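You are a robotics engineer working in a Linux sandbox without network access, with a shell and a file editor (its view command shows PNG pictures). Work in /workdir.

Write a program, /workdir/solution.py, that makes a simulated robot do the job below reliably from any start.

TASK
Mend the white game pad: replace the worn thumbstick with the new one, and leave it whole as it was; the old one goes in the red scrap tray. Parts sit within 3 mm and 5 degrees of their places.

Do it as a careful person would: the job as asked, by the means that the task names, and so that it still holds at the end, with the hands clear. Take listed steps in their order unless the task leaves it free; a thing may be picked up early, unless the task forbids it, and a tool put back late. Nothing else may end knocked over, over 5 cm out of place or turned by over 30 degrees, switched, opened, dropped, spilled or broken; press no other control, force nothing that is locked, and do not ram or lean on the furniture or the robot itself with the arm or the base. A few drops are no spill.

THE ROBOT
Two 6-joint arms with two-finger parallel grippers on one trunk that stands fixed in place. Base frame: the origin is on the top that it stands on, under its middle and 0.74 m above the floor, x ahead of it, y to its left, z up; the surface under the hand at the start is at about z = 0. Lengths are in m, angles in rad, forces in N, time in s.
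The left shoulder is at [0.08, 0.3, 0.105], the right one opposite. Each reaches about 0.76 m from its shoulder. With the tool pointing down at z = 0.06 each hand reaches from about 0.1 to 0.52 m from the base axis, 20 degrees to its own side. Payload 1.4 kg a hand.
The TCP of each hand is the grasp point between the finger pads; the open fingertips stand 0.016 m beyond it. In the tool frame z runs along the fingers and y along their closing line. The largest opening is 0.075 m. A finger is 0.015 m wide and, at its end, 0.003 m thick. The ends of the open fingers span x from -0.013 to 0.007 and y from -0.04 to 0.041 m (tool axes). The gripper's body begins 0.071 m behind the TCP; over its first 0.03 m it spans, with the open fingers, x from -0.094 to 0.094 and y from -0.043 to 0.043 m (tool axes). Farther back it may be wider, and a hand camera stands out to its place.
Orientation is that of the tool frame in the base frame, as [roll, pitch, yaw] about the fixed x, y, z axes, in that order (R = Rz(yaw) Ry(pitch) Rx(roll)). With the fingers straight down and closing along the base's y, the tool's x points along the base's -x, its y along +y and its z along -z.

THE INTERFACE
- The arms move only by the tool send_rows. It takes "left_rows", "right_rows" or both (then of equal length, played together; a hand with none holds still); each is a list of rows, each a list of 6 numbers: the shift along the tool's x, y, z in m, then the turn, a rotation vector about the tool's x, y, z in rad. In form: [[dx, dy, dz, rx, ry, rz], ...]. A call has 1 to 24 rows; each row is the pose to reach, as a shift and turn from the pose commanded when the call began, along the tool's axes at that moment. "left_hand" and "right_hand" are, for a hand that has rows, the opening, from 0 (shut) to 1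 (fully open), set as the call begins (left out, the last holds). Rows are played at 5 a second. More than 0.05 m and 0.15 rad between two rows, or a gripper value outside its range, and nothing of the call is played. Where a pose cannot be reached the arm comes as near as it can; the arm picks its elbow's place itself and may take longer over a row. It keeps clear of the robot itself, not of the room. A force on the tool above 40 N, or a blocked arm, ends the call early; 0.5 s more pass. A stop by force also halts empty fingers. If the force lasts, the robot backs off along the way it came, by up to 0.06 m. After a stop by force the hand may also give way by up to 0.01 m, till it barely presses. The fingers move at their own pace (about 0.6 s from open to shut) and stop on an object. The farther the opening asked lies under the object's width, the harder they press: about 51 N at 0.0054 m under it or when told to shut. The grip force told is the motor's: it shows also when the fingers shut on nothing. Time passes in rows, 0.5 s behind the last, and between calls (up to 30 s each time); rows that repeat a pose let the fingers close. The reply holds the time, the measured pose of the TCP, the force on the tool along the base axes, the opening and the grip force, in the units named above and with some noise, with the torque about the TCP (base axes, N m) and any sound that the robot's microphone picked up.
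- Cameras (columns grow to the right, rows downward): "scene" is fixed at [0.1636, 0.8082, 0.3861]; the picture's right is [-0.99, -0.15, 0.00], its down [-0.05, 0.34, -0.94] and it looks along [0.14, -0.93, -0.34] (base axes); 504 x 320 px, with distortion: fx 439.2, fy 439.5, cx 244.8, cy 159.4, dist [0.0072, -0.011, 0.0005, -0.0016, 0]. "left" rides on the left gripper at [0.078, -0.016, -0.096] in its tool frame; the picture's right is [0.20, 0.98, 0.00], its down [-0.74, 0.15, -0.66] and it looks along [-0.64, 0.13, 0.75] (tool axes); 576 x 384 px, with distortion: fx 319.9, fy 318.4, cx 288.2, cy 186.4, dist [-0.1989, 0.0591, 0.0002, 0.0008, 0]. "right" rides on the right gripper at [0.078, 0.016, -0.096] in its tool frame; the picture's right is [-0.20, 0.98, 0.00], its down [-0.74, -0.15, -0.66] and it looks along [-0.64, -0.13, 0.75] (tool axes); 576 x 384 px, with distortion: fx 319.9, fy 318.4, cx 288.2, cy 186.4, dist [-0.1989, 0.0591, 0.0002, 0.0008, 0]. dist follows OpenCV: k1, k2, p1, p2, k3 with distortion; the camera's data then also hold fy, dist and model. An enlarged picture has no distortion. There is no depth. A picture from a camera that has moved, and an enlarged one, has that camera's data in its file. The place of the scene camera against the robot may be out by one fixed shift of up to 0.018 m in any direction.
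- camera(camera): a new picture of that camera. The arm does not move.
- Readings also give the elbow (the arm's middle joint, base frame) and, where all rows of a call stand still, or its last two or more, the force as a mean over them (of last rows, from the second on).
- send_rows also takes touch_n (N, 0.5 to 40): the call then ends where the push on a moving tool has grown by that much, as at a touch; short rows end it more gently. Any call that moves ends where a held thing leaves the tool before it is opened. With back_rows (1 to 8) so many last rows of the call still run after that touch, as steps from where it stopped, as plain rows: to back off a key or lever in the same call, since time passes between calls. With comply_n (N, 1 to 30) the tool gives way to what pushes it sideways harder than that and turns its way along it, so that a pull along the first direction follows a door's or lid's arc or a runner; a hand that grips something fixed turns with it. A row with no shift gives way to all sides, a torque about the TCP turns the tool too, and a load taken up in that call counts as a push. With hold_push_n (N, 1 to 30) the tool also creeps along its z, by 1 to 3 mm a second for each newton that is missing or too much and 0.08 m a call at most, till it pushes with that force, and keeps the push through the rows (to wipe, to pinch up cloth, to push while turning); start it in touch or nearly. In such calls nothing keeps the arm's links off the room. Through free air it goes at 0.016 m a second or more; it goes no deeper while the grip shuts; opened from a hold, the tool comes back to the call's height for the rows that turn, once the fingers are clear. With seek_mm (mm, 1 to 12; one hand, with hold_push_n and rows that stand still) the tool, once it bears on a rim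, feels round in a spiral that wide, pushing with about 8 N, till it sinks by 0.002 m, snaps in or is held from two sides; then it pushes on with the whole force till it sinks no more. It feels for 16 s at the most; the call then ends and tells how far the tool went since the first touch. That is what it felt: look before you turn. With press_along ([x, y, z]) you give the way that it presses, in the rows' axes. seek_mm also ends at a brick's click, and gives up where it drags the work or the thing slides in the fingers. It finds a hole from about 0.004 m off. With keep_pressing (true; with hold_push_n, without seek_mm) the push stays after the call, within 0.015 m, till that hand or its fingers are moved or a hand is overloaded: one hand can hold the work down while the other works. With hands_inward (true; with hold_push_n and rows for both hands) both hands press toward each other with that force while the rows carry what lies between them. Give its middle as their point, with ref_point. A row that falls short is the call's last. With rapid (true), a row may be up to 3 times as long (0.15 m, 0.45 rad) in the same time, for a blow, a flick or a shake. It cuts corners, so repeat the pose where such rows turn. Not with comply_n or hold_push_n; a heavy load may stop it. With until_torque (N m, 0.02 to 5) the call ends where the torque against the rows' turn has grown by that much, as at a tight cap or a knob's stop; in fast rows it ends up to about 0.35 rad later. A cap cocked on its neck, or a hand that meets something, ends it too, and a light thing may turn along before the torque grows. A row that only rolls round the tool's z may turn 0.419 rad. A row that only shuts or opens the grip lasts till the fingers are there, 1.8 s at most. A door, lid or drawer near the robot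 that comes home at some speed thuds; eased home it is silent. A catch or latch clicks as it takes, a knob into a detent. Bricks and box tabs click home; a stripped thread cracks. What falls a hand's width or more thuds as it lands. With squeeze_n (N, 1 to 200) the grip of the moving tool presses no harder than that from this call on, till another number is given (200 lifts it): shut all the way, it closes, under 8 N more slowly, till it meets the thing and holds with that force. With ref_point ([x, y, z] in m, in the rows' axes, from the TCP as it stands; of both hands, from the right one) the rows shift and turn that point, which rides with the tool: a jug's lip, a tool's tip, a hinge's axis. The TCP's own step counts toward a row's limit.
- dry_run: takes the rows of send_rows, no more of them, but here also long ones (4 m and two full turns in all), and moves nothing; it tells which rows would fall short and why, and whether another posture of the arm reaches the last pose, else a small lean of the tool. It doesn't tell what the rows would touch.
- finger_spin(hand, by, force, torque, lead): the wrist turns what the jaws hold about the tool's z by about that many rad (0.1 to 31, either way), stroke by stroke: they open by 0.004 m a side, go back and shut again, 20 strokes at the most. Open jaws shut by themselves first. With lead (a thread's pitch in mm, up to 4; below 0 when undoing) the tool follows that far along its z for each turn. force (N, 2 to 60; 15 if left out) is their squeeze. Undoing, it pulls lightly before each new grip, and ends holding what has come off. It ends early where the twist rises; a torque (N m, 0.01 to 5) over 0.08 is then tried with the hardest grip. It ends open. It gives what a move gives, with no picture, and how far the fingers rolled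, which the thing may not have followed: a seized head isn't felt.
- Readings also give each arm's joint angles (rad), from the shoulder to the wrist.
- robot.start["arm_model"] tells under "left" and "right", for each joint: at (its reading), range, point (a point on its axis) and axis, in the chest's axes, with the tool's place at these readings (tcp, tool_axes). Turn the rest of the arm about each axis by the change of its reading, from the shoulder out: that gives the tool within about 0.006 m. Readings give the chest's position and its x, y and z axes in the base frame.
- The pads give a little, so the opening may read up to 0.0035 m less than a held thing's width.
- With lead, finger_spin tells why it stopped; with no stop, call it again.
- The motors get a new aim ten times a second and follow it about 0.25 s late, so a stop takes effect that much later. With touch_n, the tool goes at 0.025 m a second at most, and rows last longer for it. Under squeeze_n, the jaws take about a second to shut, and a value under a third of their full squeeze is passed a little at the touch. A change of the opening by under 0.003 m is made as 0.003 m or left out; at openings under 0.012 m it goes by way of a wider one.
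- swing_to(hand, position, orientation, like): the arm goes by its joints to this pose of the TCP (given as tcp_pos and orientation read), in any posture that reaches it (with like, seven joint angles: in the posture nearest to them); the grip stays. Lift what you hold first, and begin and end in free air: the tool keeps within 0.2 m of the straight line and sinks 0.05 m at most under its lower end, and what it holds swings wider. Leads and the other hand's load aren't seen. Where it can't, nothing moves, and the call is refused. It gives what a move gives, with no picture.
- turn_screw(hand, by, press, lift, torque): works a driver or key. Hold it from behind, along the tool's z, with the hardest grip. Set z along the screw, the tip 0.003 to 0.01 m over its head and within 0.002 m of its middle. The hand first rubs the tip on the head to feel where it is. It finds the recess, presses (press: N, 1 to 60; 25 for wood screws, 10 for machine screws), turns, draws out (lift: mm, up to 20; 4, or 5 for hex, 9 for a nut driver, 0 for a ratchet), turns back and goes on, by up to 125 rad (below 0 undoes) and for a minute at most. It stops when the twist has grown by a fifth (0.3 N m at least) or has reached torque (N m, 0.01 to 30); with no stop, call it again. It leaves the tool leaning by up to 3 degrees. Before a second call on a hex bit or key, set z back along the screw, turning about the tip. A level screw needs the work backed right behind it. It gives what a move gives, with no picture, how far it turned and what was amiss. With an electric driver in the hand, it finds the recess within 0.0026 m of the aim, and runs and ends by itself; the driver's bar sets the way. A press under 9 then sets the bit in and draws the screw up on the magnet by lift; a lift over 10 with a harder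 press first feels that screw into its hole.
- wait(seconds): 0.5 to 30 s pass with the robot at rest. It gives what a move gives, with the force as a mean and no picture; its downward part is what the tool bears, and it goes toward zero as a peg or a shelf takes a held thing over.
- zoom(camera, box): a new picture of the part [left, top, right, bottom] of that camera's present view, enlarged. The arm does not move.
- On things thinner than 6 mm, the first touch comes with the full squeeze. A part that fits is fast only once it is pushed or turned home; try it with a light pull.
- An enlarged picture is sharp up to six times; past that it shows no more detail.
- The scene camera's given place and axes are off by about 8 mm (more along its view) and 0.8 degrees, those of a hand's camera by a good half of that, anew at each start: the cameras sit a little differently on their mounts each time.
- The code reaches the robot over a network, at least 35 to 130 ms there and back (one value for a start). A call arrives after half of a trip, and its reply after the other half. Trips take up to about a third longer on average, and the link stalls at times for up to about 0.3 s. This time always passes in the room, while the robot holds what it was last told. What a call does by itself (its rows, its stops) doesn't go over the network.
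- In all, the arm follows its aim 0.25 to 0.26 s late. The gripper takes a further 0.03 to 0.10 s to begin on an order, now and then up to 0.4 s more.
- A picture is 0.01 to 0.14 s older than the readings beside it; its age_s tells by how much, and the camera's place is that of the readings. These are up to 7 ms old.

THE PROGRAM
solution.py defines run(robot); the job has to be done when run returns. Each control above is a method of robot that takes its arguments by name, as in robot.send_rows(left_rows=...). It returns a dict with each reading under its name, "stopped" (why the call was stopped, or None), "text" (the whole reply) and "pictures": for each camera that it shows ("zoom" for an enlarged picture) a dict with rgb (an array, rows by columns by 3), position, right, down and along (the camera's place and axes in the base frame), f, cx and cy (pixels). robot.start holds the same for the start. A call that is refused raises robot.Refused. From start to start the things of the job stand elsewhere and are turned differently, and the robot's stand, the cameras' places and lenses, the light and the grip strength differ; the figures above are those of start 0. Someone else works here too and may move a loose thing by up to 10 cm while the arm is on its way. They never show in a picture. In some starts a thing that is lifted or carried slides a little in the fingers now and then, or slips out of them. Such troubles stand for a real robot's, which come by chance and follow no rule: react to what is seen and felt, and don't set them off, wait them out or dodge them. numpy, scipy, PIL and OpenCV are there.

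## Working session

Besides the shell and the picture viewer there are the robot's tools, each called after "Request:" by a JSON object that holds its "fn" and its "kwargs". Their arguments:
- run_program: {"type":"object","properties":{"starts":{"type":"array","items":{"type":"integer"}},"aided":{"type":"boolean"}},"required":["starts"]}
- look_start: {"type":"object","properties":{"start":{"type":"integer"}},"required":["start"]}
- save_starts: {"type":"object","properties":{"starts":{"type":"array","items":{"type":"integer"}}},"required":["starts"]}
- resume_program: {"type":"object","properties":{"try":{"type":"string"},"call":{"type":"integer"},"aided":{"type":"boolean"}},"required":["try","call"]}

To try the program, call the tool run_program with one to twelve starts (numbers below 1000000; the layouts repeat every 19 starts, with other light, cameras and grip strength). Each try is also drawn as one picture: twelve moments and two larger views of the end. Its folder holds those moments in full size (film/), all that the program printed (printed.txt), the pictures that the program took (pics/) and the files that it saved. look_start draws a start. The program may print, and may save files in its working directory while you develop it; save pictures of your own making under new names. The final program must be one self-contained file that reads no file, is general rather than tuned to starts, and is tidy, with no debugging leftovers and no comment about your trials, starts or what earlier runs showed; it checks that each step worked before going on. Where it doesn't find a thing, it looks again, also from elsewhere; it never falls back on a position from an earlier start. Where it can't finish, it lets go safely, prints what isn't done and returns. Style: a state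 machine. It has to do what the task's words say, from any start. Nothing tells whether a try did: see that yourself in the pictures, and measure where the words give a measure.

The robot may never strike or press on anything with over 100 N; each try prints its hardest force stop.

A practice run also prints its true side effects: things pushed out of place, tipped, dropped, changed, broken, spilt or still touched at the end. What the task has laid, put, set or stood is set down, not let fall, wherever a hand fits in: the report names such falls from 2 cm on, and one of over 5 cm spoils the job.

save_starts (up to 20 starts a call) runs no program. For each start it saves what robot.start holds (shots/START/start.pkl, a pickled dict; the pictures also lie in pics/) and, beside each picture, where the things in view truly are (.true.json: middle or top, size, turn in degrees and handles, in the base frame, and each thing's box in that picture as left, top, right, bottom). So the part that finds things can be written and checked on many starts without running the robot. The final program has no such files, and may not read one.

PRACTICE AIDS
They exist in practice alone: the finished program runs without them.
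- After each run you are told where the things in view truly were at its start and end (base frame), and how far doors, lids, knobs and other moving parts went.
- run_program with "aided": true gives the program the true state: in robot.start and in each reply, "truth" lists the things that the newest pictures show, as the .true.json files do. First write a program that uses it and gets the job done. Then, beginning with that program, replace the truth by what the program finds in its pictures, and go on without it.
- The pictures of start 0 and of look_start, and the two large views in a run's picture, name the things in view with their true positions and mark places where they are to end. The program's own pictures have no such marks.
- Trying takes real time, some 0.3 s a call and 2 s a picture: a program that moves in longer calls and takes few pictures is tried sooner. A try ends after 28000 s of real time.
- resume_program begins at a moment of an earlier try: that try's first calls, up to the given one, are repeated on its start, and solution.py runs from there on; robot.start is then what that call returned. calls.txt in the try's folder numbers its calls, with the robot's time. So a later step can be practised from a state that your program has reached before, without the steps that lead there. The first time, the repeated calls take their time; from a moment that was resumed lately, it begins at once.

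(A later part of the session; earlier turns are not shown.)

```bash
cd /workdir && cat src/a_geom.py src/b_shape.py src/c_parts.py
```

```text
import functools
import itertools

import cv2
import numpy as np
from scipy.spatial import ConvexHull
from scipy.spatial.transform import Rotation

# --------------------------------------------------------------------------
# Geometry.  Lengths are in mm, angles in rad, poses are 4 x 4 matrices.
# --------------------------------------------------------------------------
PI = np.pi
DEG = PI / 180
UP = np.array([0.0, 0.0, 1.0])


def rot(vector):
    return cv2.Rodrigues(np.asarray(vector, float))[0]


def rotvec(matrix):
    return Rotation.from_matrix(matrix[:3, :3]).as_rotvec()


def pose(position=(0, 0, 0), rotation=None):
    result = np.eye(4)
    result[:3, 3] = position
    if rotation is not None:
        result[:3, :3] = rotation
    return result


def flat(x, y, z, yaw=0.0):
    return pose((x, y, z), rot((0, 0, yaw)))


def pointing_down(position, yaw=0.0):
    """The tool straight down; at yaw 0 its camera stands on the side of -x."""
    return pose(position, rot((0, 0, yaw)) @ np.diag([-1.0, 1.0, -1.0]))


def inv(frame):
    return pose(-frame[:3, :3].T @ frame[:3, 3], frame[:3, :3].T)


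def apply(frame, points):
    return np.asarray(points, float) @ frame[:3, :3].T + frame[:3, 3]


def twist(frame):
    return np.r_[frame[:3, 3], rotvec(frame)]


def from_twist(values):
    return pose(values[:3], rot(values[3:6]))


def shifted(frame, shift):
    return pose(frame[:3, 3] + shift, frame[:3, :3])


def unit(vectors):
    vectors = np.asarray(vectors, float)
    return vectors / np.maximum(np.linalg.norm(vectors, axis=-1, keepdims=True), 1e-9)


def wrap(angle, period=2 * PI):
    return (angle + period / 2) % period - period / 2


def yaw_of(frame):
    return np.arctan2(frame[1, 0] - frame[0, 1], frame[0, 0] + frame[1, 1])


def tilt_of(frame):
    return np.arccos(np.clip(frame[2, 2], -1, 1))


def lean_of(tool):
    return PI - tilt_of(tool)


def attitudes(most_turn, most_tilt, step):
    """Rotations about a step apart: turned about the upright, and then tilted, by up to so much."""
    turns = np.linspace(-most_turn, most_turn, 2 * int(most_turn / step + 0.5) + 1)
    return [rot(tilt * np.array([np.cos(way), np.sin(way), 0])) @ rot(turn * UP)
            for tilt in np.linspace(0, most_tilt, int(most_tilt / step + 0.5) + 1)
            for way in np.linspace(0, 2 * PI, int(2 * PI * np.sin(tilt) / step) + 1, endpoint=False)
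            for turn in turns]


def levelled(frame, z=0.0):
    return flat(frame[0, 3], frame[1, 3], z, yaw_of(frame))


def between(start, end, share):
    turn = rotvec(end[:3, :3] @ start[:3, :3].T)
    return pose(start[:3, 3] + share * (end[:3, 3] - start[:3, 3]), rot(share * turn) @ start[:3, :3])


def distance(start, end):
    """How far two poses are apart: (mm, rad)."""
    step = twist(inv(start) @ end)
    return np.linalg.norm(step[:3]), np.linalg.norm(step[3:])


def spread(*deviations):
    return np.diag(np.array(deviations, float) ** 2)


# --------------------------------------------------------------------------
# Edge models: outlines are lofted into solids whose contours can be drawn
# for any point of view.
# --------------------------------------------------------------------------
ANY, DARK, LIGHT, TEAL, YELLOW, BLUE, ORANGE, GREEN, RED = range(9)


def circle(radius, x=0.0, y=0.0, count=40):
    angles = np.arange(count) * 2 * PI / count
    normals = np.c_[np.cos(angles), np.sin(angles)]
    return normals * radius + (x, y), normals


def polygon(corners, radii, step=1.5):
    """Points and outward normals of a counter-clockwise polygon with round corners."""
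    corners = np.asarray(corners, float)
    arcs = []
    for i, radius in enumerate(np.broadcast_to(radii, len(corners))):
        before = unit(corners[i] - corners[i - 1])
        after = unit(corners[(i + 1) % len(corners)] - corners[i])
        turn = np.arctan2(before[0] * after[1] - before[1] * after[0], before @ after)
        count = int(abs(turn) / 0.25) + 2
        angles = np.arctan2(-before[0], before[1]) + np.linspace(0, turn, count)
        normals = np.c_[np.cos(angles), np.sin(angles)]
        first = corners[i] - before * radius * np.tan(abs(turn) / 2)
        arcs.append((first + np.sign(turn) * radius * (normals - normals[0]), normals))
    points, normals = [], []
    for (arc, arc_normals), (following, _) in zip(arcs, arcs[1:] + arcs[:1]):
        count = int(np.linalg.norm(following[0] - arc[-1]) / step + 0.37) + 2
        side = np.linspace(arc[-1], following[0], count)[1:-1]
        points += [arc, side]
        normals += [arc_normals, np.tile(arc_normals[-1], (len(side), 1))]
    return np.vstack(points), np.vstack(normals)


def oblong(width, depth, radius=0.05, x=0.0, y=0.0, step=1.5):
    corners = np.array([(1, -1), (1, 1), (-1, 1), (-1, -1)]) * (width / 2, depth / 2)
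    return polygon(corners + (x, y), radius, step)


def hole(outline):
    return outline[0][::-1], -outline[1][::-1]


def wall(low, high, top=0.0, bottom=0.0):
    """Profile (inset, height) of an upright wall with rounded ends."""
    quarter = np.linspace(0, PI / 2, 6)
    start = [(bottom * (1 - np.sin(a)), low + bottom * (1 - np.cos(a))) for a in quarter]
    end = [(top * (1 - np.cos(a)), high - top * (1 - np.sin(a))) for a in quarter]
    return (start if bottom else start[:1]) + (end if top else end[:1])


class Shape:
    """Candidate contour pieces of a rigid thing, and the blocks that hide what is behind."""

    # Columns of `edges`: middle, direction, both face normals, outward direction,
    # length, look as an outline, look as a crease (-1: none).
    def __init__(self):
        self.edges = np.zeros((0, 18))
        self.blocks = []

    def add(self, start, end, first, second, out, look, crease):
        start, end, first, second, out = (
            np.reshape(a, (-1, 3)) for a in np.broadcast_arrays(start, end, first, second, out))
        length = np.linalg.norm(end - start, axis=1)
        rows = np.c_[(start + end) / 2, unit(end - start), first, second, unit(out), length,
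                     np.full(len(start), look), np.full(len(start), crease)]
        self.edges = np.vstack([self.edges, rows[length > 0.25]])

    def loft(self, outline, profile, look, crease=-1, foot=True, solid=True):
        points, normals = outline
        profile = np.asarray(profile, float)
        grid = np.array([np.c_[points - normals * inset, np.full(len(points), z)]
                         for inset, z in profile])
        sides = unit(normals + np.roll(normals, -1, 0))
        slopes = unit(np.vstack([(-1, 0), np.diff(profile, axis=0), (1, 0)]))
        faces = np.array([np.c_[sides * rise, np.full(len(sides), run)] for run, rise in slopes])
        for j, ring in enumerate(grid):
            sharp = slopes[j] @ slopes[j + 1] < 0.85
            kind = (look if j == 0 and foot else crease if j else -1) if sharp else -1
            self.add(ring, np.roll(ring, -1, 0), faces[j], faces[j + 1],
                      faces[j] + faces[j + 1], look, kind)
            if j:
                previous = np.roll(faces[j], 1, 0)
                bent = np.sum(previous * faces[j], 1) < 0.99999
                count = int(np.linalg.norm(profile[j] - profile[j - 1]) / 1.5 + 0.37) + 2
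                line = np.linspace(grid[j - 1][bent], ring[bent], count)
                self.add(line[:-1], line[1:], previous[bent], faces[j][bent],
                          previous[bent] + faces[j][bent], look, -1)
        if solid:
            self.block(outline, profile[0, 1], profile[-1, 1], shrink=0.3 + 0.5 * profile[-1, 0])

    def paint(self, outline, z, look, frame=np.eye(4)):
        """An edge between two colours on a flat face."""
        points, normals = outline
        ring = apply(frame, np.c_[points, np.full(len(points), z)])
        out = np.c_[normals + np.roll(normals, -1, 0), np.zeros(len(points))] @ frame[:3, :3].T
        self.add(ring, np.roll(ring, -1, 0), frame[:3, 2], frame[:3, 2], out, look, look)

    def block(self, outline, low, high, holes=(), shrink=0.3):
        points = outline[0] - outline[1] * shrink
        corner, far = points.min(0) - 0.5, points.max(0) + 0.5
        mask = np.zeros(np.ceil((far - corner) * 5).astype(int)[::-1] + 1, np.uint8)
        for ring, value in [(points, 1)] + [(h[0] + h[1] * 0.3, 0) for h in holes]:
            cv2.fillPoly(mask, [np.round((ring - corner) * 5).astype(np.int32)], value)
        self.blocks.append((np.eye(4), np.r_[corner, low + 0.15], np.r_[far, high - 0.15], mask))

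    def placed(self, frame, hiding_only=False):
        result = Shape()
        if not hiding_only:
            result.edges = self.edges.copy()
            result.edges[:, :3] = apply(frame, self.edges[:, :3])
            for k in (3, 6, 9, 12):
                result.edges[:, k:k + 3] = self.edges[:, k:k + 3] @ frame[:3, :3].T
        result.blocks = [(b[0] @ inv(frame),) + b[1:] for b in self.blocks]
        return result

    def thinned(self, count):
        """The same shape with only about so many of its contour pieces."""
        result = Shape()
        total = np.cumsum(self.edges[:, 15])
        result.edges = self.edges[np.unique(np.searchsorted(total, np.linspace(0, total[-1], count)[1:-1]))]
        result.blocks = self.blocks
        return result

    def __add__(self, other):
        result = Shape()
        result.edges = np.vstack([self.edges, other.edges])
        result.blocks = self.blocks + other.blocks
        return result

    def hides(self, points, eye):
        """Which of the points cannot be seen from the eye."""
        hidden = np.zeros(len(points), bool)
        for into, low, high, mask in self.blocks:
            start = apply(into, points)
            way = apply(into, eye) - start
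            way[np.abs(way) < 1e-9] = 1e-9
            a, b = (low - start) / way, (high - start) / way
            enter, leave = np.minimum(a, b).max(1).clip(0), np.maximum(a, b).min(1).clip(None, 1)
            hit = np.flatnonzero((leave > enter) & ~hidden)
            along = np.linspace(enter[hit], leave[hit], 14)[..., None]
            cells = np.round((start[hit, :2] + along * way[hit, :2] - low[:2]) * 5).astype(int)
            hidden[hit] = mask[cells[..., 1], cells[..., 0]].any(0)
        return hidden

    def contour(self, eye):
        """Indices and looks of the pieces that show as edges from the eye."""
        ray = unit(eye - self.edges[:, :3])
        first, second = (np.sum(ray * self.edges[:, k:k + 3], 1) for k in (6, 9))
        outline = (first > 0) != (second > 0)
        crease = (np.minimum(first, second) > 0.06) & (self.edges[:, 17] >= 0)
        index = np.flatnonzero(outline | crease)
        index = index[~self.hides(self.edges[index, :3], eye)]
        return index, np.where(outline, self.edges[:, 16], self.edges[:, 17])[index].astype(int)


# --------------------------------------------------------------------------
# The parts, each with its origin at the level of its underside.  The pad's
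# frame lies on the mat under the face plate: x to the disc, y off the grips.
# --------------------------------------------------------------------------
STICK_PLACES = [(-26, -7), (26, -7)]
POST_PLACES = [(-51, 9), (51, 9)]
LOCK_PLACE = (0, 8)


def body_shape():
    shape = Shape()
    corners, radii = [(34.05, -28.95), (49.6, -80.6), (86.2, -80.3), (67.95, 28.85)], [6.2, 16.5, 16.4, 12]
    outline = polygon(corners + [(-x, y) for x, y in corners[::-1]], radii + radii[::-1], 2.5)
    shape.loft(outline, wall(0, 14, 3.75, 2.7), DARK, foot=False)
    shape.paint(oblong(120, 49, step=2), 14.3, GREEN)
    shape.loft(circle(3.1, *LOCK_PLACE, 24), [(0, 14.3), (0, 30.8), (1.25, 33)], LIGHT)
    for side, stick, post in zip((-1, 1), STICK_PLACES, POST_PLACES):
        shape.block(oblong(28, 38, 13, 62 * side, -56), 14, 26)
        shape.block(oblong(3, 50, 0.1, 62 * side), 14, 21)
        shape.loft(oblong(27.7, 7.2, 1.5, 44 * side, 31.2), wall(1.6, 12.2, 2.6, 2.6), DARK, foot=False)
        shape.loft(circle(3.62, *post, 24), [(0, 14.3), (0, 43.5), (1.25, 45.4)], LIGHT)
        outer, inner = (oblong(size, size, 0.05, *stick, 1.2) for size in (29.1, 27))
        shape.loft(outer, wall(14.3, 19.6), LIGHT, solid=False)
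        shape.loft(hole(inner), wall(14.3, 19.6), LIGHT, crease=LIGHT, foot=False, solid=False)
        shape.block(outer, 14, 19.6, [inner])
    return shape


def plate_shape():
    shape = Shape()
    outline = oblong(131.5, 57.6, 4.8, step=2.5)
    shape.loft(outline, wall(0, 26, 2.5), ANY, solid=False)
    holes = [circle(10.6, *place) for place in STICK_PLACES] + [circle(4.42, *place, 24) for place in POST_PLACES]
    for ring in holes:
        shape.loft(hole(ring), wall(24, 26), LIGHT, crease=LIGHT, foot=False, solid=False)
    shape.block(outline, 24, 26, holes, shrink=2.8)
    shape.block(outline, 0, 24, [oblong(127, 53, 4)], shrink=0.4)
    for x in (-11, 11):
        shape.paint(oblong(9.2, 4.3, 0.3, x, 16.05, 1), 26.3, DARK)
    return shape


def bracket_shape():
    shape = Shape()
    outline = oblong(84, 43.6, y=-2.7, step=2)
    holes = [circle(10, *place) for place in STICK_PLACES] + [circle(3.9, *LOCK_PLACE, 24)]
    for ring in [outline] + [hole(ring) for ring in holes]:
        shape.loft(ring, wall(6.3, 8), ANY, crease=ANY, foot=False, solid=False)
    shape.block(outline, 6.3, 8, holes)
    for y in (-23.7, 18.3):
        shape.block(oblong(84.6, 2.2, y=y), 0, 7)
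    return shape


def cap_shape():
    shape = Shape()
    shape.loft(circle(6.5, count=64), wall(0, 9.2, 0.8), ORANGE)
    return shape


def cap_marks():
    """The groove under its lid and the hole in its underside."""
    shape = Shape()
    points, normals = circle(6.55, count=64)
    ring, out = np.c_[points, np.full(64, 6.7)], np.c_[normals, np.zeros(64)]
    shape.add(ring, np.roll(ring, -1, 0), out, out, -UP, DARK, DARK)
    shape.paint(circle(3.2), 0, DARK, pose(rotation=rot((PI, 0, 0))))
    return shape


def stick_shape(worn):
    shape = Shape()
    shape.loft(oblong(24.2, 24.2, step=1), wall(0, 10.4), ANY, crease=ANY)
    for k in range(4):
        side = pose(rotation=rot((0, 0, k * PI / 2)) @ rot((PI / 2, 0, 0)))
        shape.paint(oblong(13.7, 4.35, y=7.45, step=0.7), 12.1, TEAL, side)
    shape.loft(circle(7.42, count=32), wall(10.4, 11.5), DARK)
    shape.loft(circle(3, count=24), wall(16, 32.1), DARK, foot=False)
    shape.loft(circle(8.47), wall(32.1, 41.05, 1.75), ANY if worn else DARK, foot=False)
    if not worn:
        shape.paint(circle(6.42), 41.35, TEAL)
        shape.paint(hole(circle(4.5)), 41.35, TEAL)
    return shape


def disc_shape():
    shape = Shape()
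    shape.loft(circle(11.8), wall(0, 9.3, 1.6), BLUE)
    for x, y in circle(6.92, count=4)[0]:
        shape.loft(circle(3.78, x, y, 20), wall(9.3, 10.4), YELLOW)
    return shape


def cross_shape():
    shape = Shape()
    arm = [(11.3, -3.75, 0), (11.3, 3.75, 0), (4.5, 3.75, 0), (3.75, 4.5, 0)]
    corners = np.vstack([apply(flat(0, 0, 0, k * PI / 2), arm)[:, :2] for k in range(4)])
    shape.loft(polygon(corners, [0.4, 0.4, 0.05, 0.05] * 4, 1), wall(0, 9.7, 0.4), DARK)
    return shape


def tray_shape():
    shape = Shape()
    outer, inner = oblong(101, 91, 8, step=2.5), oblong(95, 85, 5, step=2.5)
    shape.loft(outer, wall(0, 25, 1.5), RED, solid=False)
    shape.block(outer, 0, 25, [inner], shrink=1.5)
    shape.block(outer, 0, 4)
    return shape


def fingertip_shape(width):
    """Those edges of the open fingers that stand out against the mat, in the tool's frame."""
    shape = Shape()
    for side in (-1, 1):
        mirror = np.array([1, side, 1])
        for start, end, faces, out, count in (
                ((6.25, 3.35, 13.3), (6.28, 5.3, 2.2), ((1, 0, 0), (-1, 0, 0)), (0, 1, 0), 12),
                ((6.5, 1.25, 16), (6.5, 2.35, 16), ((1, 0, 0), (-1, 0, 0)), (0, 0, 1), 4),
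                ((3.9, 0, 16), (-3.7, 0, 16), ((0, -1, 0), (0, 0, 1)), (0, -1, 0.2), 8),
                ((-7.5, 0, 13.4), (-26.6, 0.27, -8.7), ((0, -1, 0), (-1, 0, 0)), (0, -1, 0), 12)):
            line = (np.linspace(start, end, count + 1) + (0, width / 2, 0)) * mirror
            shape.add(line[:-1], line[1:], faces[0] * mirror, faces[1] * mirror, out * mirror, DARK, -1)
    return shape


# Corners (x, y outwards from the inner face, z) of convex bodies that hold one finger and its rail.
FINGER_BODIES = [
    [(x, y, z) for z, xs, thick in ((16, (6.5, -5.5), 3), (0, (6.5, -19.5), 5.7), (-12, (10, -30), 8))
     for x in xs for y in (0, thick)],
    [(x, y, z) for z, xs, thick in ((-5, (8, -24), 6.5), (-60, (24, -70), 25)) for x in xs for y in (0, thick)],
    [(x, y, z) for x in (12, -94) for y in (-40, 30) for z in (-60, -90)]]
FINGER_LENGTH = 16.0  # from the TCP to the fingertips


@functools.lru_cache(64)
def hand_points(opening):
    """Points all over the fingers and the front of the gripper's body, in the tool's frame."""
    rears = {0: -6, 2: -8, 5: -10, 9: -14, 14: -18, 20: -24, 28: -32, 38: -45, 48: -60, 56: -77, 63: -94}
    fingers = [(x, side * (opening / 2 + y), FINGER_LENGTH - back) for back, rear in rears.items()
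               for x in np.linspace(rear, 7 + 0.2 * max(back - 16, 0), 7)
               for y in np.linspace(0, 3.3 + 0.17 * back + 0.16 * max(back - 21, 0), 3) for side in (-1, 1)]
    return np.array(fingers + list(itertools.product(np.linspace(-94, 94, 13), (-43, -21, 0, 21, 43), (-71,))))


class Part:
    """A thing of the job: how it looks, how it is held, and how it goes onto the pad."""

    def __init__(self, name, shape, folds, grip=(0, 0, 0), yaw=0.0, width=0, opening=75, waist=4.8, deeper=0.0,
                 seat=None, entries=(), holds=(), push_yaw=0.0, spot=None, marks=Shape()):
        self.name, self.shape = name, shape
        self.marked = shape + marks  # with faint edges that tell which way up it lies
        self.folds = folds  # how often it looks the same in one turn
        self.grasp = pointing_down(grip, yaw)  # the tool in the part's frame
        self.width, self.opening = width, opening
        self.waist = waist  # height of the middle of the faces that are gripped
        self.deeper = deeper  # the fingers reach this much farther down where it is on its seat
        self.seat = seat  # its pose in the pad's frame
        self.entries = entries  # heights over the seat: where it meets a post or socket, and where it is past that
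        self.holds = holds  # push fits only: where the pad can be held down while it is pulled off
        self.push_yaw = push_yaw  # push fits only: how the hand is turned to press it home
        self.spot = spot  # where it is best laid aside
        self.low, self.high = shape.edges[:, :3].min(0) * (1, 1, 0), shape.edges[:, :3].max(0)
        self.middle, self.long = (self.low + self.high) / 2, self.high[0] > 30

    def corners(self, margin=0.0):
        return np.array(list(itertools.product(*zip(self.low - margin, self.high + margin))))

    def lowest(self, frame):
        """The height of its lowest point in a pose."""
        points = self.corners() if self.long else self.shape.edges[:, :3]
        return apply(frame, points)[:, 2].min()

    def plan(self, z=0.0):
        """Points all over its plan."""
        xs, ys = (np.linspace(a, b, int((b - a) / 15) + 2) for a, b in zip(self.low[:2], self.high[:2]))
        return np.array(list(itertools.product(xs, ys, (z,))))

    def footprint(self):
        """Its plan, and where the open fingers stand beside it."""
        fingers = [(x, side * (self.opening / 2 + 8), self.grasp[2, 3]) for x in (-15, 5) for side in (-1, 1)]
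        return np.vstack([self.plan(), apply(self.grasp, fingers)])

    def gaps(self, frame, points):
        """Level distances of points from this part where it stands or lies."""
        into = inv(levelled(frame))
        corners, local = apply(into @ frame, self.corners())[:, :2], apply(into, points)[:, :2]
        return np.linalg.norm(np.maximum(corners.min(0) - local, local - corners.max(0)).clip(0), axis=1)

    def pinches(self):
        """Each pair of faces that the fingers can take it by: a pose between them, y across, and their distance."""
        if not self.long:
            yaws = np.arange(0, 360, 90 if self is CROSS else 15) * DEG
            return [(pointing_down((0, 0, self.waist), yaw), self.width) for yaw in yaws]
        pinches = [(pointing_down((x * self.high[0], self.middle[1], self.waist)), self.width)
                   for x in np.linspace(-0.8, 0.8, 9)]
        pinches += [(pose((0, y, self.middle[2]), rot((PI / 2, 0, 0))), self.high[2])
                    for y in (self.low[1] + 4, self.high[1] - 4)]
        return [(pinch @ flat(0, 0, 0, yaw), width) for pinch, width in pinches for yaw in (0, PI)]


# Where a fingertip holds the pad down (x, y, z), and how far its hand then leans away.
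ON_PLATE, LEFT_GRIP, RIGHT_GRIP = (0, -19, 40, 55 * DEG), (-62, -55, 31, 46 * DEG), (62, -55, 31, 46 * DEG)
CROSS = Part("direction cross", cross_shape(), 4, (-2.5, 0, 18.5), width=22.2, opening=36,
             seat=flat(*POST_PLACES[0], 40), entries=[(5.4, 1.5)], holds=(ON_PLATE, LEFT_GRIP), spot=(255, 185))
DISC = Part("button disc", disc_shape(), 4, (0, 0, 18.5), width=22.7, opening=38,
            seat=flat(*POST_PLACES[1], 40), entries=[(5.4, 1.5)], holds=(ON_PLATE, RIGHT_GRIP), spot=(275, 245))
PLATE = Part("face plate", plate_shape(), 1, (0, 0, 24), width=57.3, waist=16,
             seat=flat(0, 0, 14), entries=[(17.1, 13), (7.4, 3)], holds=(LEFT_GRIP, RIGHT_GRIP),
             push_yaw=PI / 2, spot=(380, 190))
CAP = Part("lock cap", cap_shape(), 24, (0, 1, 18.5), PI / 2, width=12, opening=25,
           seat=flat(*LOCK_PLACE, 27), entries=[(6, 1.3)], holds=(LEFT_GRIP, RIGHT_GRIP),
           push_yaw=PI / 2, spot=(280, 305), marks=cap_marks())
BRACKET = Part("stick bracket", bracket_shape(), 1, (0, -2.7, 16.7), width=43, opening=58, waist=4, deeper=3,
               seat=flat(0, 0, 19), entries=[(29.8, 21.5), (7.7, 2.8)], spot=(385, 295))
WORN, SOUND, NEW = (
    Part(name, stick_shape(name.startswith("worn")), 4, (0, 0, 46), width=15.8, opening=32, waist=36.5,
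         entries=[(5.6, 3)], spot=spot)
    for name, spot in (("worn thumbstick", (265, -10)), ("sound thumbstick", (250, 130)),
                       ("new thumbstick", (230, -50))))
PAD = Part("game pad", body_shape(), 1, (0, 0, 21), width=57.5, waist=10)
PAD.high[2] = 56
TRAY = Part("scrap tray", tray_shape(), 2)
```

```bash
cd /workdir && cat src/d_view.py src/e_arm.py
```

```text
# --------------------------------------------------------------------------
# Pictures, and fitting edge models to them.
# --------------------------------------------------------------------------
# How the colour changes from outside to inside of an edge, by look (R, G, B).
CONTRASTS = np.array([(0, 0, 0), (-.33, -.34, -.33), (.33, .34, .33), (-.9, .7, .6), (.6, .5, -1.),
                      (-1., -.2, .7), (.9, -.45, -.75), (-.5, .1, -.5), (1., -.7, -.5)])


class View:
    """An enlarged (so undistorted) picture with its camera's pose in some frame."""

    def __init__(self, picture, camera, cover=()):
        self.rgb = picture["rgb"]
        self.image = cv2.GaussianBlur(self.rgb.astype(np.float32), (0, 0), 0.8)
        self.focal = float(picture["f"])
        self.centre = np.array([picture["cx"], picture["cy"]], float) - 0.5
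        self.size = np.array(self.rgb.shape[1::-1])
        self.camera = camera
        self.cover = cover  # convex bodies in front, in the camera's frame

    def project(self, local):
        return local[..., :2] / np.maximum(local[..., 2:], 1.0) * self.focal + self.centre

    def pixels(self, points):
        return self.project(apply(inv(self.camera), points))

    def rays(self, pixels):
        pixels = np.asarray(pixels, float)
        local = np.concatenate([(pixels - self.centre) / self.focal, np.ones_like(pixels[..., :1])], -1)
        return unit(local @ self.camera[:3, :3].T)

    def on_level(self, pixels, z):
        rays = self.rays(pixels)
        return self.camera[:3, 3] + rays * (z - self.camera[2, 3]) / np.minimum(rays[..., 2:], -1e-3)

    def spans(self, local, margin):
        """Which points (camera frame) lie in the picture."""
        pixels = self.project(local)
        return ((pixels > margin) & (pixels < self.size - 1 - margin)).all(1) & (local[:, 2] > 20)

    def shows(self, local):
        """Which points (camera frame) lie in the picture and not behind the fingers."""
        seen = self.spans(local, 4)
        for planes in (body.equations - (0, 0, 0, 1.0) for body in self.cover):
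            slope = local @ planes[:, :3].T
            limit = -planes[:, 3] / np.where(np.abs(slope) < 1e-9, 1e-9, slope)
            enter = np.where(slope < 0, limit, 0).max(1)
            leave = np.where(slope >= 0, limit, 1).min(1).clip(None, 1)
            seen &= enter >= leave
        return seen

    def sample(self, pixels, image=None):
        pixels = np.ascontiguousarray(pixels, np.float32)
        return cv2.remap(self.image if image is None else image, pixels, None, cv2.INTER_LINEAR,
                         borderMode=cv2.BORDER_REPLICATE)


class Trace:
    """The contour of a shape as one view should show it."""

    def __init__(self, view, shape, frame, others=None):
        self.view = view
        eye = view.camera[:3, 3]
        index, looks = shape.contour(apply(inv(frame), eye))
        points = shape.edges[index, :3]
        keep = view.shows(apply(inv(view.camera) @ frame, points))
        if others is not None:
            keep &= ~others.hides(apply(frame, points), eye)
        self.index, self.looks = index[keep], looks[keep]
        self.edges = shape.edges[self.index]
        into = inv(view.camera) @ frame
        points = self.edges[:, :3]
        self.local = apply(into, points)
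        self.pixels = self.view.project(self.local)
        along = self.view.project(apply(into, points + 0.1 * self.edges[:, 3:6])) - self.pixels
        out = self.view.project(apply(into, points + 0.1 * self.edges[:, 12:15])) - self.pixels
        normals = unit(along[:, ::-1] * (1, -1))
        self.normals = normals * np.where(np.sum(normals * out, 1) < 0, -1, 1)[:, None]
        self.lengths = np.minimum(np.linalg.norm(along, axis=1) * 10 * self.edges[:, 15], 12)
        # A contour that runs all one way, as of a thing seen edge on, counts for little.
        least, most = np.linalg.eigvalsh(self.normals.T @ (self.normals * self.lengths[:, None]))
        self.share = self.edges[:, 15].sum() / max(shape.edges[index, 15].sum(), 1e-6) * min(4 * least / (most + 1e-6), 1)

    def jacobian(self, frame):
        """Change of each piece's place along its normal with a twist in the shape's frame."""
        depth = self.local[:, 2:]
        gradient = np.c_[self.normals, -np.sum(self.normals * self.local[:, :2] / depth, 1)]
        gradient = (gradient * self.view.focal / depth) @ (inv(self.view.camera) @ frame)[:3, :3]
        return np.c_[gradient, np.cross(self.edges[:, :3], gradient)]

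    def responses(self, reach):
        """Edge strength across each piece, raw and as a share of the brightness there."""
        steps = np.arange(-reach - 2, reach + 3)
        across = self.pixels[:, None] + self.normals[:, None] * steps[:, None]
        side = self.normals[:, None, ::-1] * (1.3, -1.3)
        colours = sum(self.view.sample(across + k * side) for k in (-1, 0, 1)) / 3
        change = (colours[:, :-2] - colours[:, 2:]) / 2
        raw = np.where((self.looks == ANY)[:, None], np.sqrt(np.mean(change ** 2, 2)),
                       np.einsum("nkc,nc->nk", change, CONTRASTS[self.looks]))
        shaded = np.isin(self.looks, (ORANGE, BLUE))  # in deep shade these are just dark
        raw[shaded] = np.maximum(raw[shaded], 0.5 * change[shaded] @ CONTRASTS[DARK])
        return raw, raw / (colours[:, 1:-1].mean(2) + 45)

    def measure(self, reach):
        """Offset of the likeliest edge from each piece, and how clear that edge is (0 to 1)."""
        raw, share = self.responses(reach)
        before, middle, after = raw[:, :-2], raw[:, 1:-1], raw[:, 2:]
        steps = np.arange(-reach, reach + 1)
        clear = np.tanh(np.maximum(share[:, 1:-1] - 0.006, 0) / 0.06)
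        clear *= (middle >= before) & (middle > after)
        best = np.argmax(clear * np.exp(-0.7 * (steps / reach) ** 2), 1)
        pick = np.arange(len(best)), best
        bend = np.minimum(before[pick] - 2 * middle[pick] + after[pick], -1e-6)
        fine = np.clip((before[pick] - after[pick]) / (2 * bend), -0.5, 0.5)
        return steps[best] + fine, clear[pick]


class Fit:
    """A fitted pose, its covariance, how much of its contour shows, and how well the picture bears that out."""

    def __init__(self, frame, covariance, share=0.0, score=0.0):
        self.frame, self.covariance, self.share, self.score = frame, covariance, share, score
        self.proof = score * min(share / 0.7, 1)


def best(fits):
    return max(fits, key=lambda fit: fit.score, default=Fit(None, None))


def refine(view, shape, frame, centre, covariance, others=None):
    """Moves a shape's pose onto the edges in a view; the covariance holds it near `centre`."""
    prior = np.linalg.inv(covariance)
    for reach in (10, 7, 5, 3, 3, 2):
        trace = Trace(view, shape, frame, others)
        if len(trace.index) < 12:
            return Fit(frame, covariance)
        offsets, clear = trace.measure(reach)
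        slopes, lengths = trace.jacobian(frame), trace.lengths
        drift, step = twist(inv(centre) @ frame), np.zeros(6)
        for scale in (0.6, 0.45, 0.3, 0.3):
            error = (offsets - slopes @ step) / (scale * reach)
            weight = clear * lengths / 12 / (1 + error ** 2) ** 2 / max(0.3 * reach, 1.2) ** 2
            normal = slopes.T @ (slopes * weight[:, None]) + prior
            step = np.linalg.solve(normal, slopes.T @ (offsets * weight) - prior @ drift)
        frame = frame @ from_twist(step)
    support = np.minimum(clear * 2, 1) * np.exp(-((offsets - slopes @ step) / 1.3) ** 2)
    return Fit(frame, np.linalg.inv(normal), trace.share, support @ lengths / lengths.sum())


def edge_maps(view, shrink):
    """Coarse edge strength along x and y for every look."""
    small = cv2.resize(view.image, None, fx=1 / shrink, fy=1 / shrink, interpolation=cv2.INTER_AREA)
    small = cv2.GaussianBlur(small, (0, 0), 0.7)
    level = small.mean(2, keepdims=True) + 45
    slopes = [cv2.Sobel(small, cv2.CV_32F, *order, scale=-1 / 8) / level for order in ((1, 0), (0, 1))]
    contrasts = np.vstack([CONTRASTS[LIGHT], CONTRASTS[1:]]).astype(np.float32)
    maps = np.stack([s @ contrasts.T for s in slopes], -1)
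    strength = np.linalg.norm(maps, axis=-1, keepdims=True) + 1e-6
    free = np.ones(small.shape[:2], np.uint8)
    for body in view.cover:
        cv2.fillConvexPoly(free, cv2.convexHull(np.int32(view.project(body.points) / shrink)), 0)
    return maps / strength * np.tanh(np.maximum(strength - 0.008, 0) / 0.08) * free[..., None, None]


def search(view, shape, frames, reach, others=None, shrink=3, keep=3):
    """Slides each pose across the picture by up to `reach` mm; the best matches first."""
    border = 70
    maps = np.pad(edge_maps(view, shrink), ((border, border + 1), (border, border + 1), (0, 0), (0, 0)))
    maps = np.ascontiguousarray(maps.transpose(2, 3, 0, 1))
    shape, found = shape.thinned(1600), []
    for frame in frames:
        trace = Trace(view, shape, frame, others)
        if len(trace.index) < 12:
            continue
        pick = np.unique(np.linspace(0, len(trace.index) - 1, 130).astype(int))
        depth = np.median(trace.local[:, 2])
        span = int(np.clip(reach * view.focal / depth / shrink, 1, border))
        u, v = np.round((trace.pixels[pick] + 0.5) / shrink - 0.5).astype(int).T + border - span
        looks, normals = trace.looks[pick], trace.normals[pick].astype(np.float32)
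        windows = np.lib.stride_tricks.sliding_window_view(maps, (2 * span + 1,) * 2, (2, 3))[looks, :, v, u]
        match = np.einsum("nk,nkij->nij", normals, windows)
        match = np.where((looks == ANY)[:, None, None], 0.7 * match * match, match * np.abs(match.clip(-0.5)))
        score = match.sum(0) / (len(pick) + 15) * min(trace.share / 0.7, 1)
        v, u = np.unravel_index(np.argmax(score), score.shape)
        slide = np.array([u - span, v - span, 0]) * shrink * depth / view.focal
        found.append((score[v, u], shifted(frame, view.camera[:3, :3] @ slide)))
    return [frame for _, frame in sorted(found, key=lambda item: -item[0])[:keep]]


# --------------------------------------------------------------------------
# The arms.  Their joints are springs with dry friction, and their readings
# are off by some degrees: moves are planned in joint space with the friction
# allowed for, and every sighting of a thing lying flat corrects the readings.
# The world is the base frame, lifted to the top of the mat.
# --------------------------------------------------------------------------
MAT_TOP = 6.0
STIFFNESS = np.array([80, 80, 80, 10, 10, 10]) * 1000.0  # N mm / rad
FRICTION = np.array([9.5, 25, 19, 24, 18, 16]) / 1000  # lag of a moving link behind its aim, rad
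PLAY = np.array([3, 2, 1, 3, 2.5, 1.2]) / 1000  # a motor leads its link by up to this
PLAY_RATE = np.array([0.75, 0.08, 0.05, 0.12, 0.15, 0.09])
RUN_UP = np.array([8, -20, -25, 26, 16, 16]) / 1000  # moves every joint, but the tool only upwards
STRAY = 8.0  # however the joints are off, the TCP truly lies about so near to where it is read
SHOULDER = np.eye(6)[1]  # this joint alone moves a hand near the mat almost plumb


class Trouble(Exception):
    """Something did not go as planned; the message says what."""


class Stopped(Trouble):
    """The robot ended a move early."""


class Chain:
    """Forward and inverse kinematics of one arm."""

    JOINTS = [0, 1, 3, 4, 5, 6]

    def __init__(self, model, chest):
        origin = np.array(chest) * 1000 - (0, 0, MAT_TOP)
        self.rest = np.array(model["at"])[self.JOINTS]
        self.low, self.high = np.array(model["range"])[self.JOINTS].T
        self.points = np.array(model["point"])[self.JOINTS] * 1000 + origin
        self.axes = unit(np.array(model["axis"])[self.JOINTS])
        axes = Rotation.from_matrix(np.array(model["tool_axes"]).T).as_matrix()
        self.tool = pose(np.array(model["tcp"]) * 1000 + origin, axes)

    def motion(self, joints):
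        """The tool's pose, and its shift and turn (base axes) for each joint."""
        frame, axes, points = np.eye(4), np.empty((6, 3)), np.empty((6, 3))
        for i, (axis, point) in enumerate(zip(self.axes, self.points)):
            axes[i], points[i] = frame[:3, :3] @ axis, apply(frame, point)
            turn = rot(axis * (joints[i] - self.rest[i]))
            frame = frame @ pose(point - turn @ point, turn)
        frame = frame @ self.tool
        return frame, np.vstack([np.cross(axes, frame[:3, 3] - points).T, axes.T])

    def forward(self, joints):
        return self.motion(joints)[0]

    def solve(self, target, joints):
        """Joint angles for a pose, found from those given; None if there are none."""
        scale = np.array([1, 1, 1, 200, 200, 200])
        for _ in range(40):
            frame, slopes = self.motion(joints)
            error = scale * np.r_[target[:3, 3] - frame[:3, 3], rotvec(target[:3, :3] @ frame[:3, :3].T)]
            if np.abs(error).max() < 0.01:
                return joints
            slopes = slopes * scale[:, None]
            step = np.linalg.solve(slopes.T @ slopes + 4 * np.eye(6), slopes.T @ error)
            joints = joints + step * min(1, 0.4 / np.abs(step).max())
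        return None

    def seed(self, target):
        """The resting posture, turned towards a pose."""
        joints = self.rest.copy()
        way = target[:2, 3] - self.points[0, :2]
        joints[0] = np.arctan2(way[1], way[0]) * self.axes[0, 2]
        frame, slopes = self.motion(joints)
        joints[5] += yaw_of(target @ inv(frame)) * np.sign(slopes[5, 5])
        return joints

    def margin(self, joints):
        return min((joints - self.low).min(), (self.high - joints).min())


class Arm:
    """One arm with its gripper and camera."""

    def __init__(self, robot, side, listener):
        self.robot, self.side, self.listener = robot, side, listener
        self.chain = Chain(robot.start["arm_model"][side], robot.start["chest position"])
        self.read(robot.start)
        self.aim = self.joints.copy()  # joint angles of the pose last commanded
        self.aim_known = False
        self.sag, self.friction = np.zeros(6), FRICTION  # a sliding joint's aim less its reading: sag +- friction
        self.bias = np.zeros(6)  # true less read joint angles, here
        self.doubt = np.diag(np.full(6, 0.04 ** 2))  # covariance of the bias
        picture = robot.start["pictures"][side]
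        self.lens = {key: picture[key] for key in ("f", "cx", "cy", "dist")}
        self.lens["size"] = np.array(picture["rgb"].shape[1::-1], float)
        axes = Rotation.from_matrix(np.c_[picture["right"], picture["down"], picture["along"]])
        camera = pose(np.array(picture["position"]) * 1000 - (0, 0, MAT_TOP), axes.as_matrix())
        self.mount = inv(self.chain.forward(self.joints)) @ camera
        self.calibrated = False

    def read(self, reply):
        axes = Rotation.from_euler("xyz", reply[self.side + "_orientation"]).as_matrix()
        tool = pose(np.array(reply[self.side + "_tcp_pos"]) * 1000 - (0, 0, MAT_TOP), axes)
        joints = np.array(reply[self.side + "_joint angles"])[Chain.JOINTS]
        finer = self.chain.solve(tool, joints)
        self.joints = joints if finer is None else finer
        self.width = reply[self.side + "_grip_width"] * 1000

    def call(self, control, **arguments):
        """Makes the robot move, and takes in its reply."""
        try:
            reply = control(**arguments)
        except self.robot.Refused as refusal:
            raise Trouble(f"a move of the {self.side} arm was refused: {refusal}")
        before, lines = self.joints, reply["text"].splitlines()
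        self.read(reply)
        self.listener(reply)
        way = np.abs(self.joints - before)
        growth = 0.0015 + 0.15 * np.minimum(way, 0.1) + 0.1 * way[1:4].max() ** 0.5 * min(way.max(), 0.1)
        self.doubt = self.doubt + spread(*growth)
        excess = np.sqrt(np.maximum(np.diag(self.doubt) / 0.04 ** 2, 1))
        self.doubt = self.doubt / np.outer(excess, excess)
        reason = reply["stopped"] or next((line for line in lines if "out of reach" in line), None)
        if reason:
            self.halt(reply)
            raise Stopped(f"the {self.side} arm was stopped: {reason}")

    def halt(self, reply):
        """After a stop the aim lies about where the arm is."""
        self.read(reply)
        self.aim, self.aim_known = self.joints.copy(), False

    @property
    def links(self):
        """The best guess of the true joint angles."""
        return self.joints + self.bias - np.clip(PLAY_RATE * (self.aim - self.joints), -PLAY, PLAY)

    @property
    def tool(self):
        return self.chain.forward(self.links)

    def joints_for(self, target, margin=0.05):
        """True joint angles for a pose, or None if it is out of reach."""
        links = self.chain.solve(target, self.chain.seed(target))
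        return links if links is not None and self.chain.margin(links - self.bias) > margin else None

    def reaches(self, target, margin=0.07):
        return self.joints_for(shifted(target, 8 * UP), margin) is not None

    def nearly(self, target):
        """True joint angles for a pose, the tool leaning outwards as far as it must to get there."""
        axis = np.cross(unit(np.r_[target[:2, 3] - self.chain.points[0, :2], 0]), UP)
        for margin, lean in itertools.product((0.05, 0.0), np.arange(0, 26, 2) * DEG):
            links = self.joints_for(pose(target[:3, 3], rot(axis * lean) @ target[:3, :3]), margin)
            if links is not None:
                return links
        raise Trouble(f"the {self.side} arm cannot reach {np.round(target[:3, 3])}")

    # ---- moving ----

    def play(self, aims, opening=None, **options):
        """Sends joint aims as rows, with more rows between them where a step is too long."""
        joints = [self.aim]
        for after in np.clip(aims, self.chain.low + 0.015, self.chain.high - 0.015):
            shift, turn = distance(self.chain.forward(joints[-1]), self.chain.forward(after))
            joints += list(np.linspace(joints[-1], after, int(max(shift / 45, turn / 0.135)) + 2)[1:])
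        if opening is not None:
            options[self.side + "_hand"] = float(np.clip(opening / 75, 0, 1))
        for first in range(1, len(joints), 24):
            start, batch = inv(self.chain.forward(self.aim)), joints[first:first + 24]
            rows = np.array([twist(start @ self.chain.forward(j)) for j in batch]) / (1000, 1000, 1000, 1, 1, 1)
            self.call(self.robot.send_rows, **{self.side + "_rows": rows.round(7).tolist()}, **options)
            self.aim = batch[-1]

    def aim_for(self, links, ways=0.0):
        """The aim that brings the links to these angles, each joint sliding its way (+1, -1, or 0 at ease)."""
        return links - self.bias + self.sag + ways * self.friction

    def follow(self, path, opening=None):
        """Takes the links along a list of true joint angles; gives each joint's last stretch in one direction."""
        before, stretch, aims = self.links, np.zeros(6), []
        for links in path:
            step = np.where(np.abs(links - before) > 0.0008, links - before, 0)
            turning = (step != 0) & (step * stretch <= 0)
            stretch = np.where(turning, step, stretch + step)
            if turning.any():
                aims.append(self.aim_for(before, np.sign(stretch) * np.where(turning, 0.7, 1)))
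            before = before + step
            aims.append(self.aim_for(before, np.sign(stretch)))
        self.play(aims + aims[-1:], opening)
        return stretch

    def adapt(self, links, ways, gain):
        """Learns the lead that joints need when they slide these ways, from where they have stopped."""
        step = gain * np.clip(links - self.links, -0.015, 0.015) * np.abs(ways) / 2
        self.sag = (self.sag + step).clip(-0.025, 0.025)
        self.friction = (self.friction + ways * step).clip(0.4 * FRICTION, 1.8 * FRICTION)

    def route(self, *targets, step=25.0):
        """True joint angles along straight lines from here through these poses."""
        path = []
        for start, target in zip((self.tool,) + targets, targets):
            shift, turn = distance(start, target)
            count = int(max(shift / step, turn / 0.11)) + 1
            path += [self.nearly(between(start, target, (i + 1) / count)) for i in range(count)]
        return path

    def go(self, *targets, step=25.0, opening=None):
        """Goes straight from pose to pose, slowing down at the end; does not stay much too low."""
        path = [self.links] + self.route(*targets, step=step)
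        path = path[1:-1] + [path[-1] + rest * (path[-2] - path[-1]) for rest in (0.4, 0.1, 0)]
        for _ in range(3):
            rising = self.follow(path, opening) * np.sign(RUN_UP) > 0.008
            self.adapt(path[-1], rising * np.sign(RUN_UP), 0.6)
            if self.tool[2, 3] > targets[-1][2, 3] - 4:
                break
            path = path[-1:]

    def land(self, links, run_up=1.0, lead_in=None):
        """Comes down to these angles with all joints sliding the same way as ever."""
        path = lead_in or [self.links + run_up * RUN_UP]
        self.follow(path + [links + rest * run_up * RUN_UP for rest in (1, 0.5, 0.2, 0.05, 0)])
        self.adapt(links, -np.sign(RUN_UP), 0.45)

    def dipped(self, links, drop):
        """These joint angles, with the shoulder alone turned so that the tool is that much lower."""
        return links - SHOULDER * drop / self.chain.motion(links)[1][2, 1]

    def dip(self, drop):
        """Sinks (or rises) by the shoulder alone; friction keeps the other joints where they are."""
        links, aims = self.links, []
        for share in np.r_[np.linspace(0, 1, int(abs(drop) / 3) + 2), 1]:
            aims.append(np.where(SHOULDER, self.aim_for(self.dipped(links, share * drop), np.sign(drop)), self.aim))
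        self.play(aims)

    def touch_down(self, dips=4):
        """Sinks until something bears the hand or its load."""
        for _ in range(dips):
            height = self.tool[2, 3]
            self.dip(8)
            if height - self.tool[2, 3] < 5:
                return self.strain(self.links, (-2, 0, 0))
        raise Trouble(f"the {self.side} hand finds nothing to bear on")

    def resync(self):
        """In free air: commands the present pose outright, so that the aim is known again."""
        aim = self.aim_for(self.links)
        target = self.chain.forward(aim)
        try:
            self.call(self.robot.swing_to, hand=self.side, position=((target[:3, 3] + MAT_TOP * UP) / 1000).tolist(),
                      orientation=Rotation.from_matrix(target[:3, :3]).as_euler("xyz").tolist(),
                      like=np.insert(aim, 2, 0).tolist())
        except Trouble:
            return  # too near the other arm for a swing; the aim is nearly right as it is
        self.aim, self.aim_known = aim, True

    def grip(self, opening, squeeze=200):
        """Opens or shuts the fingers, with the arm at ease."""
        self.play([self.aim_for(self.links)])
        try:
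            self.play([self.aim] * (3 if opening else 6), opening, squeeze_n=squeeze)
        except Stopped:
            self.play([self.aim] * 4, opening, squeeze_n=squeeze)

    def strain(self, links, forces):
        """Makes the tool, held at these angles, pull upwards (or push) with one force after another."""
        give = self.chain.motion(links)[1][2] / STIFFNESS
        aims = []
        for force in forces:
            # The other joints get a little less, so that their friction holds them when the part gives.
            shares = np.where(SHOULDER, force, np.sign(force) * max(abs(force) - 3, 0))
            aims.append(self.aim_for(links, -np.sign(force) * SHOULDER) + shares * give)
        self.play(aims)

    # ---- seeing ----

    def cover(self):
        bodies = [(np.array(body) + (0, self.width / 2, 0)) * (1, side, 1)
                  for body in FINGER_BODIES for side in (-1, 1)]
        return [ConvexHull(apply(inv(self.mount), body)) for body in bodies]

    def picture(self, points=None, most=5.0):
        """An undistorted picture, enlarged as far as these world points allow."""
        self.rein_in()
        lens, size = self.lens, self.lens["size"]
        box = np.r_[0, 0, size]
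        if points is not None:
            local = apply(inv(self.tool @ self.mount), points)
            plane = (local[:, :2] / np.maximum(local[:, 2:], 20)).clip(-1.2, 1.2)
            square = np.minimum(np.sum(plane ** 2, 1, keepdims=True), 1.8)
            plane *= 1 + lens["dist"][0] * square + lens["dist"][1] * square ** 2
            pixels = (plane * lens["f"] + (lens["cx"], lens["cy"])).clip(0, size)
            half = np.clip((np.ptp(pixels, axis=0) / size).max(), 1 / most, 1) * size / 2
            middle = ((pixels.min(0) + pixels.max(0)) / 2).clip(half, size - half)
            box = np.r_[middle - half, middle + half]
        reply = self.robot.zoom(camera=self.side, box=box.tolist())
        self.listener(reply)
        return View(reply["pictures"]["zoom"], self.tool @ self.mount, self.cover())

    def calibrate(self):
        """Finds the camera's true place on the hand from the open fingertips; tells whether it has."""
        tips = [(x, y, z) for x, z in ((12, 22), (-28, -10), (12, 0)) for y in (-50, 50)]
        view = self.picture(apply(self.tool, tips))
        view.camera, view.cover = self.mount, ()
        shape, covariance = fingertip_shape(75), spread(7, 7, 7, 0.006, 0.006, 0.006)
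        depths = [pose(depth * self.mount[:3, 2]) for depth in np.arange(-21, 22, 1.5)]
        starts = search(view, shape, depths, 15, shrink=2, keep=4)
        fit = best(refine(view, shape, start, np.eye(4), covariance) for start in starts)
        if fit.score > 0.65:
            self.mount, self.calibrated = inv(fit.frame) @ self.mount, True
        return self.calibrated

    def rein_in(self):
        """Keeps the bias, and the doubt about it, to what shifts the TCP by no more than is likely."""
        slopes = self.chain.motion(self.joints)[1][:3]
        variances, ways = np.linalg.eigh(slopes @ self.doubt @ slopes.T)
        slopes = ways.T @ slopes
        gain = self.doubt @ slopes.T * np.maximum(variances - STRAY ** 2, 0) / variances ** 2
        shift = slopes @ self.bias
        self.bias = self.bias - gain @ (shift - shift.clip(-1.5 * STRAY, 1.5 * STRAY))
        self.doubt = self.doubt - gain @ slopes @ self.doubt

    def sway(self, frame):
        """How a thing seems to move, in its own frame, with an error in each joint's bias."""
        tool, slopes = self.chain.motion(self.links)
        shift = slopes[:3] + np.cross(slopes[3:].T, frame[:3, 3] - tool[:3, 3]).T
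        return -np.vstack([frame[:3, :3].T @ shift, frame[:3, :3].T @ slopes[3:]])

    def expect(self, frame, play, turn):
        """Covariance of the seeming pose of a thing on the mat whose place is known to play and turn."""
        sway, axes = self.sway(frame), np.kron(np.eye(2), frame[:3, :3])
        return sway @ self.doubt @ sway.T + axes.T @ spread(play, play, 0.2, 0.002, 0.002, turn) @ axes

    def learn(self, fit, guess, covariance):
        """Corrects the bias from the fit of a thing on the mat, and gives that thing's pose."""
        seen = inv(self.tool) @ fit.frame
        gain = self.doubt @ self.sway(guess).T @ np.linalg.inv(covariance)
        self.bias = self.bias + gain @ twist(inv(guess) @ fit.frame)
        self.doubt = self.doubt - gain @ (covariance - fit.covariance) @ gain.T
        return self.tool @ seen
```

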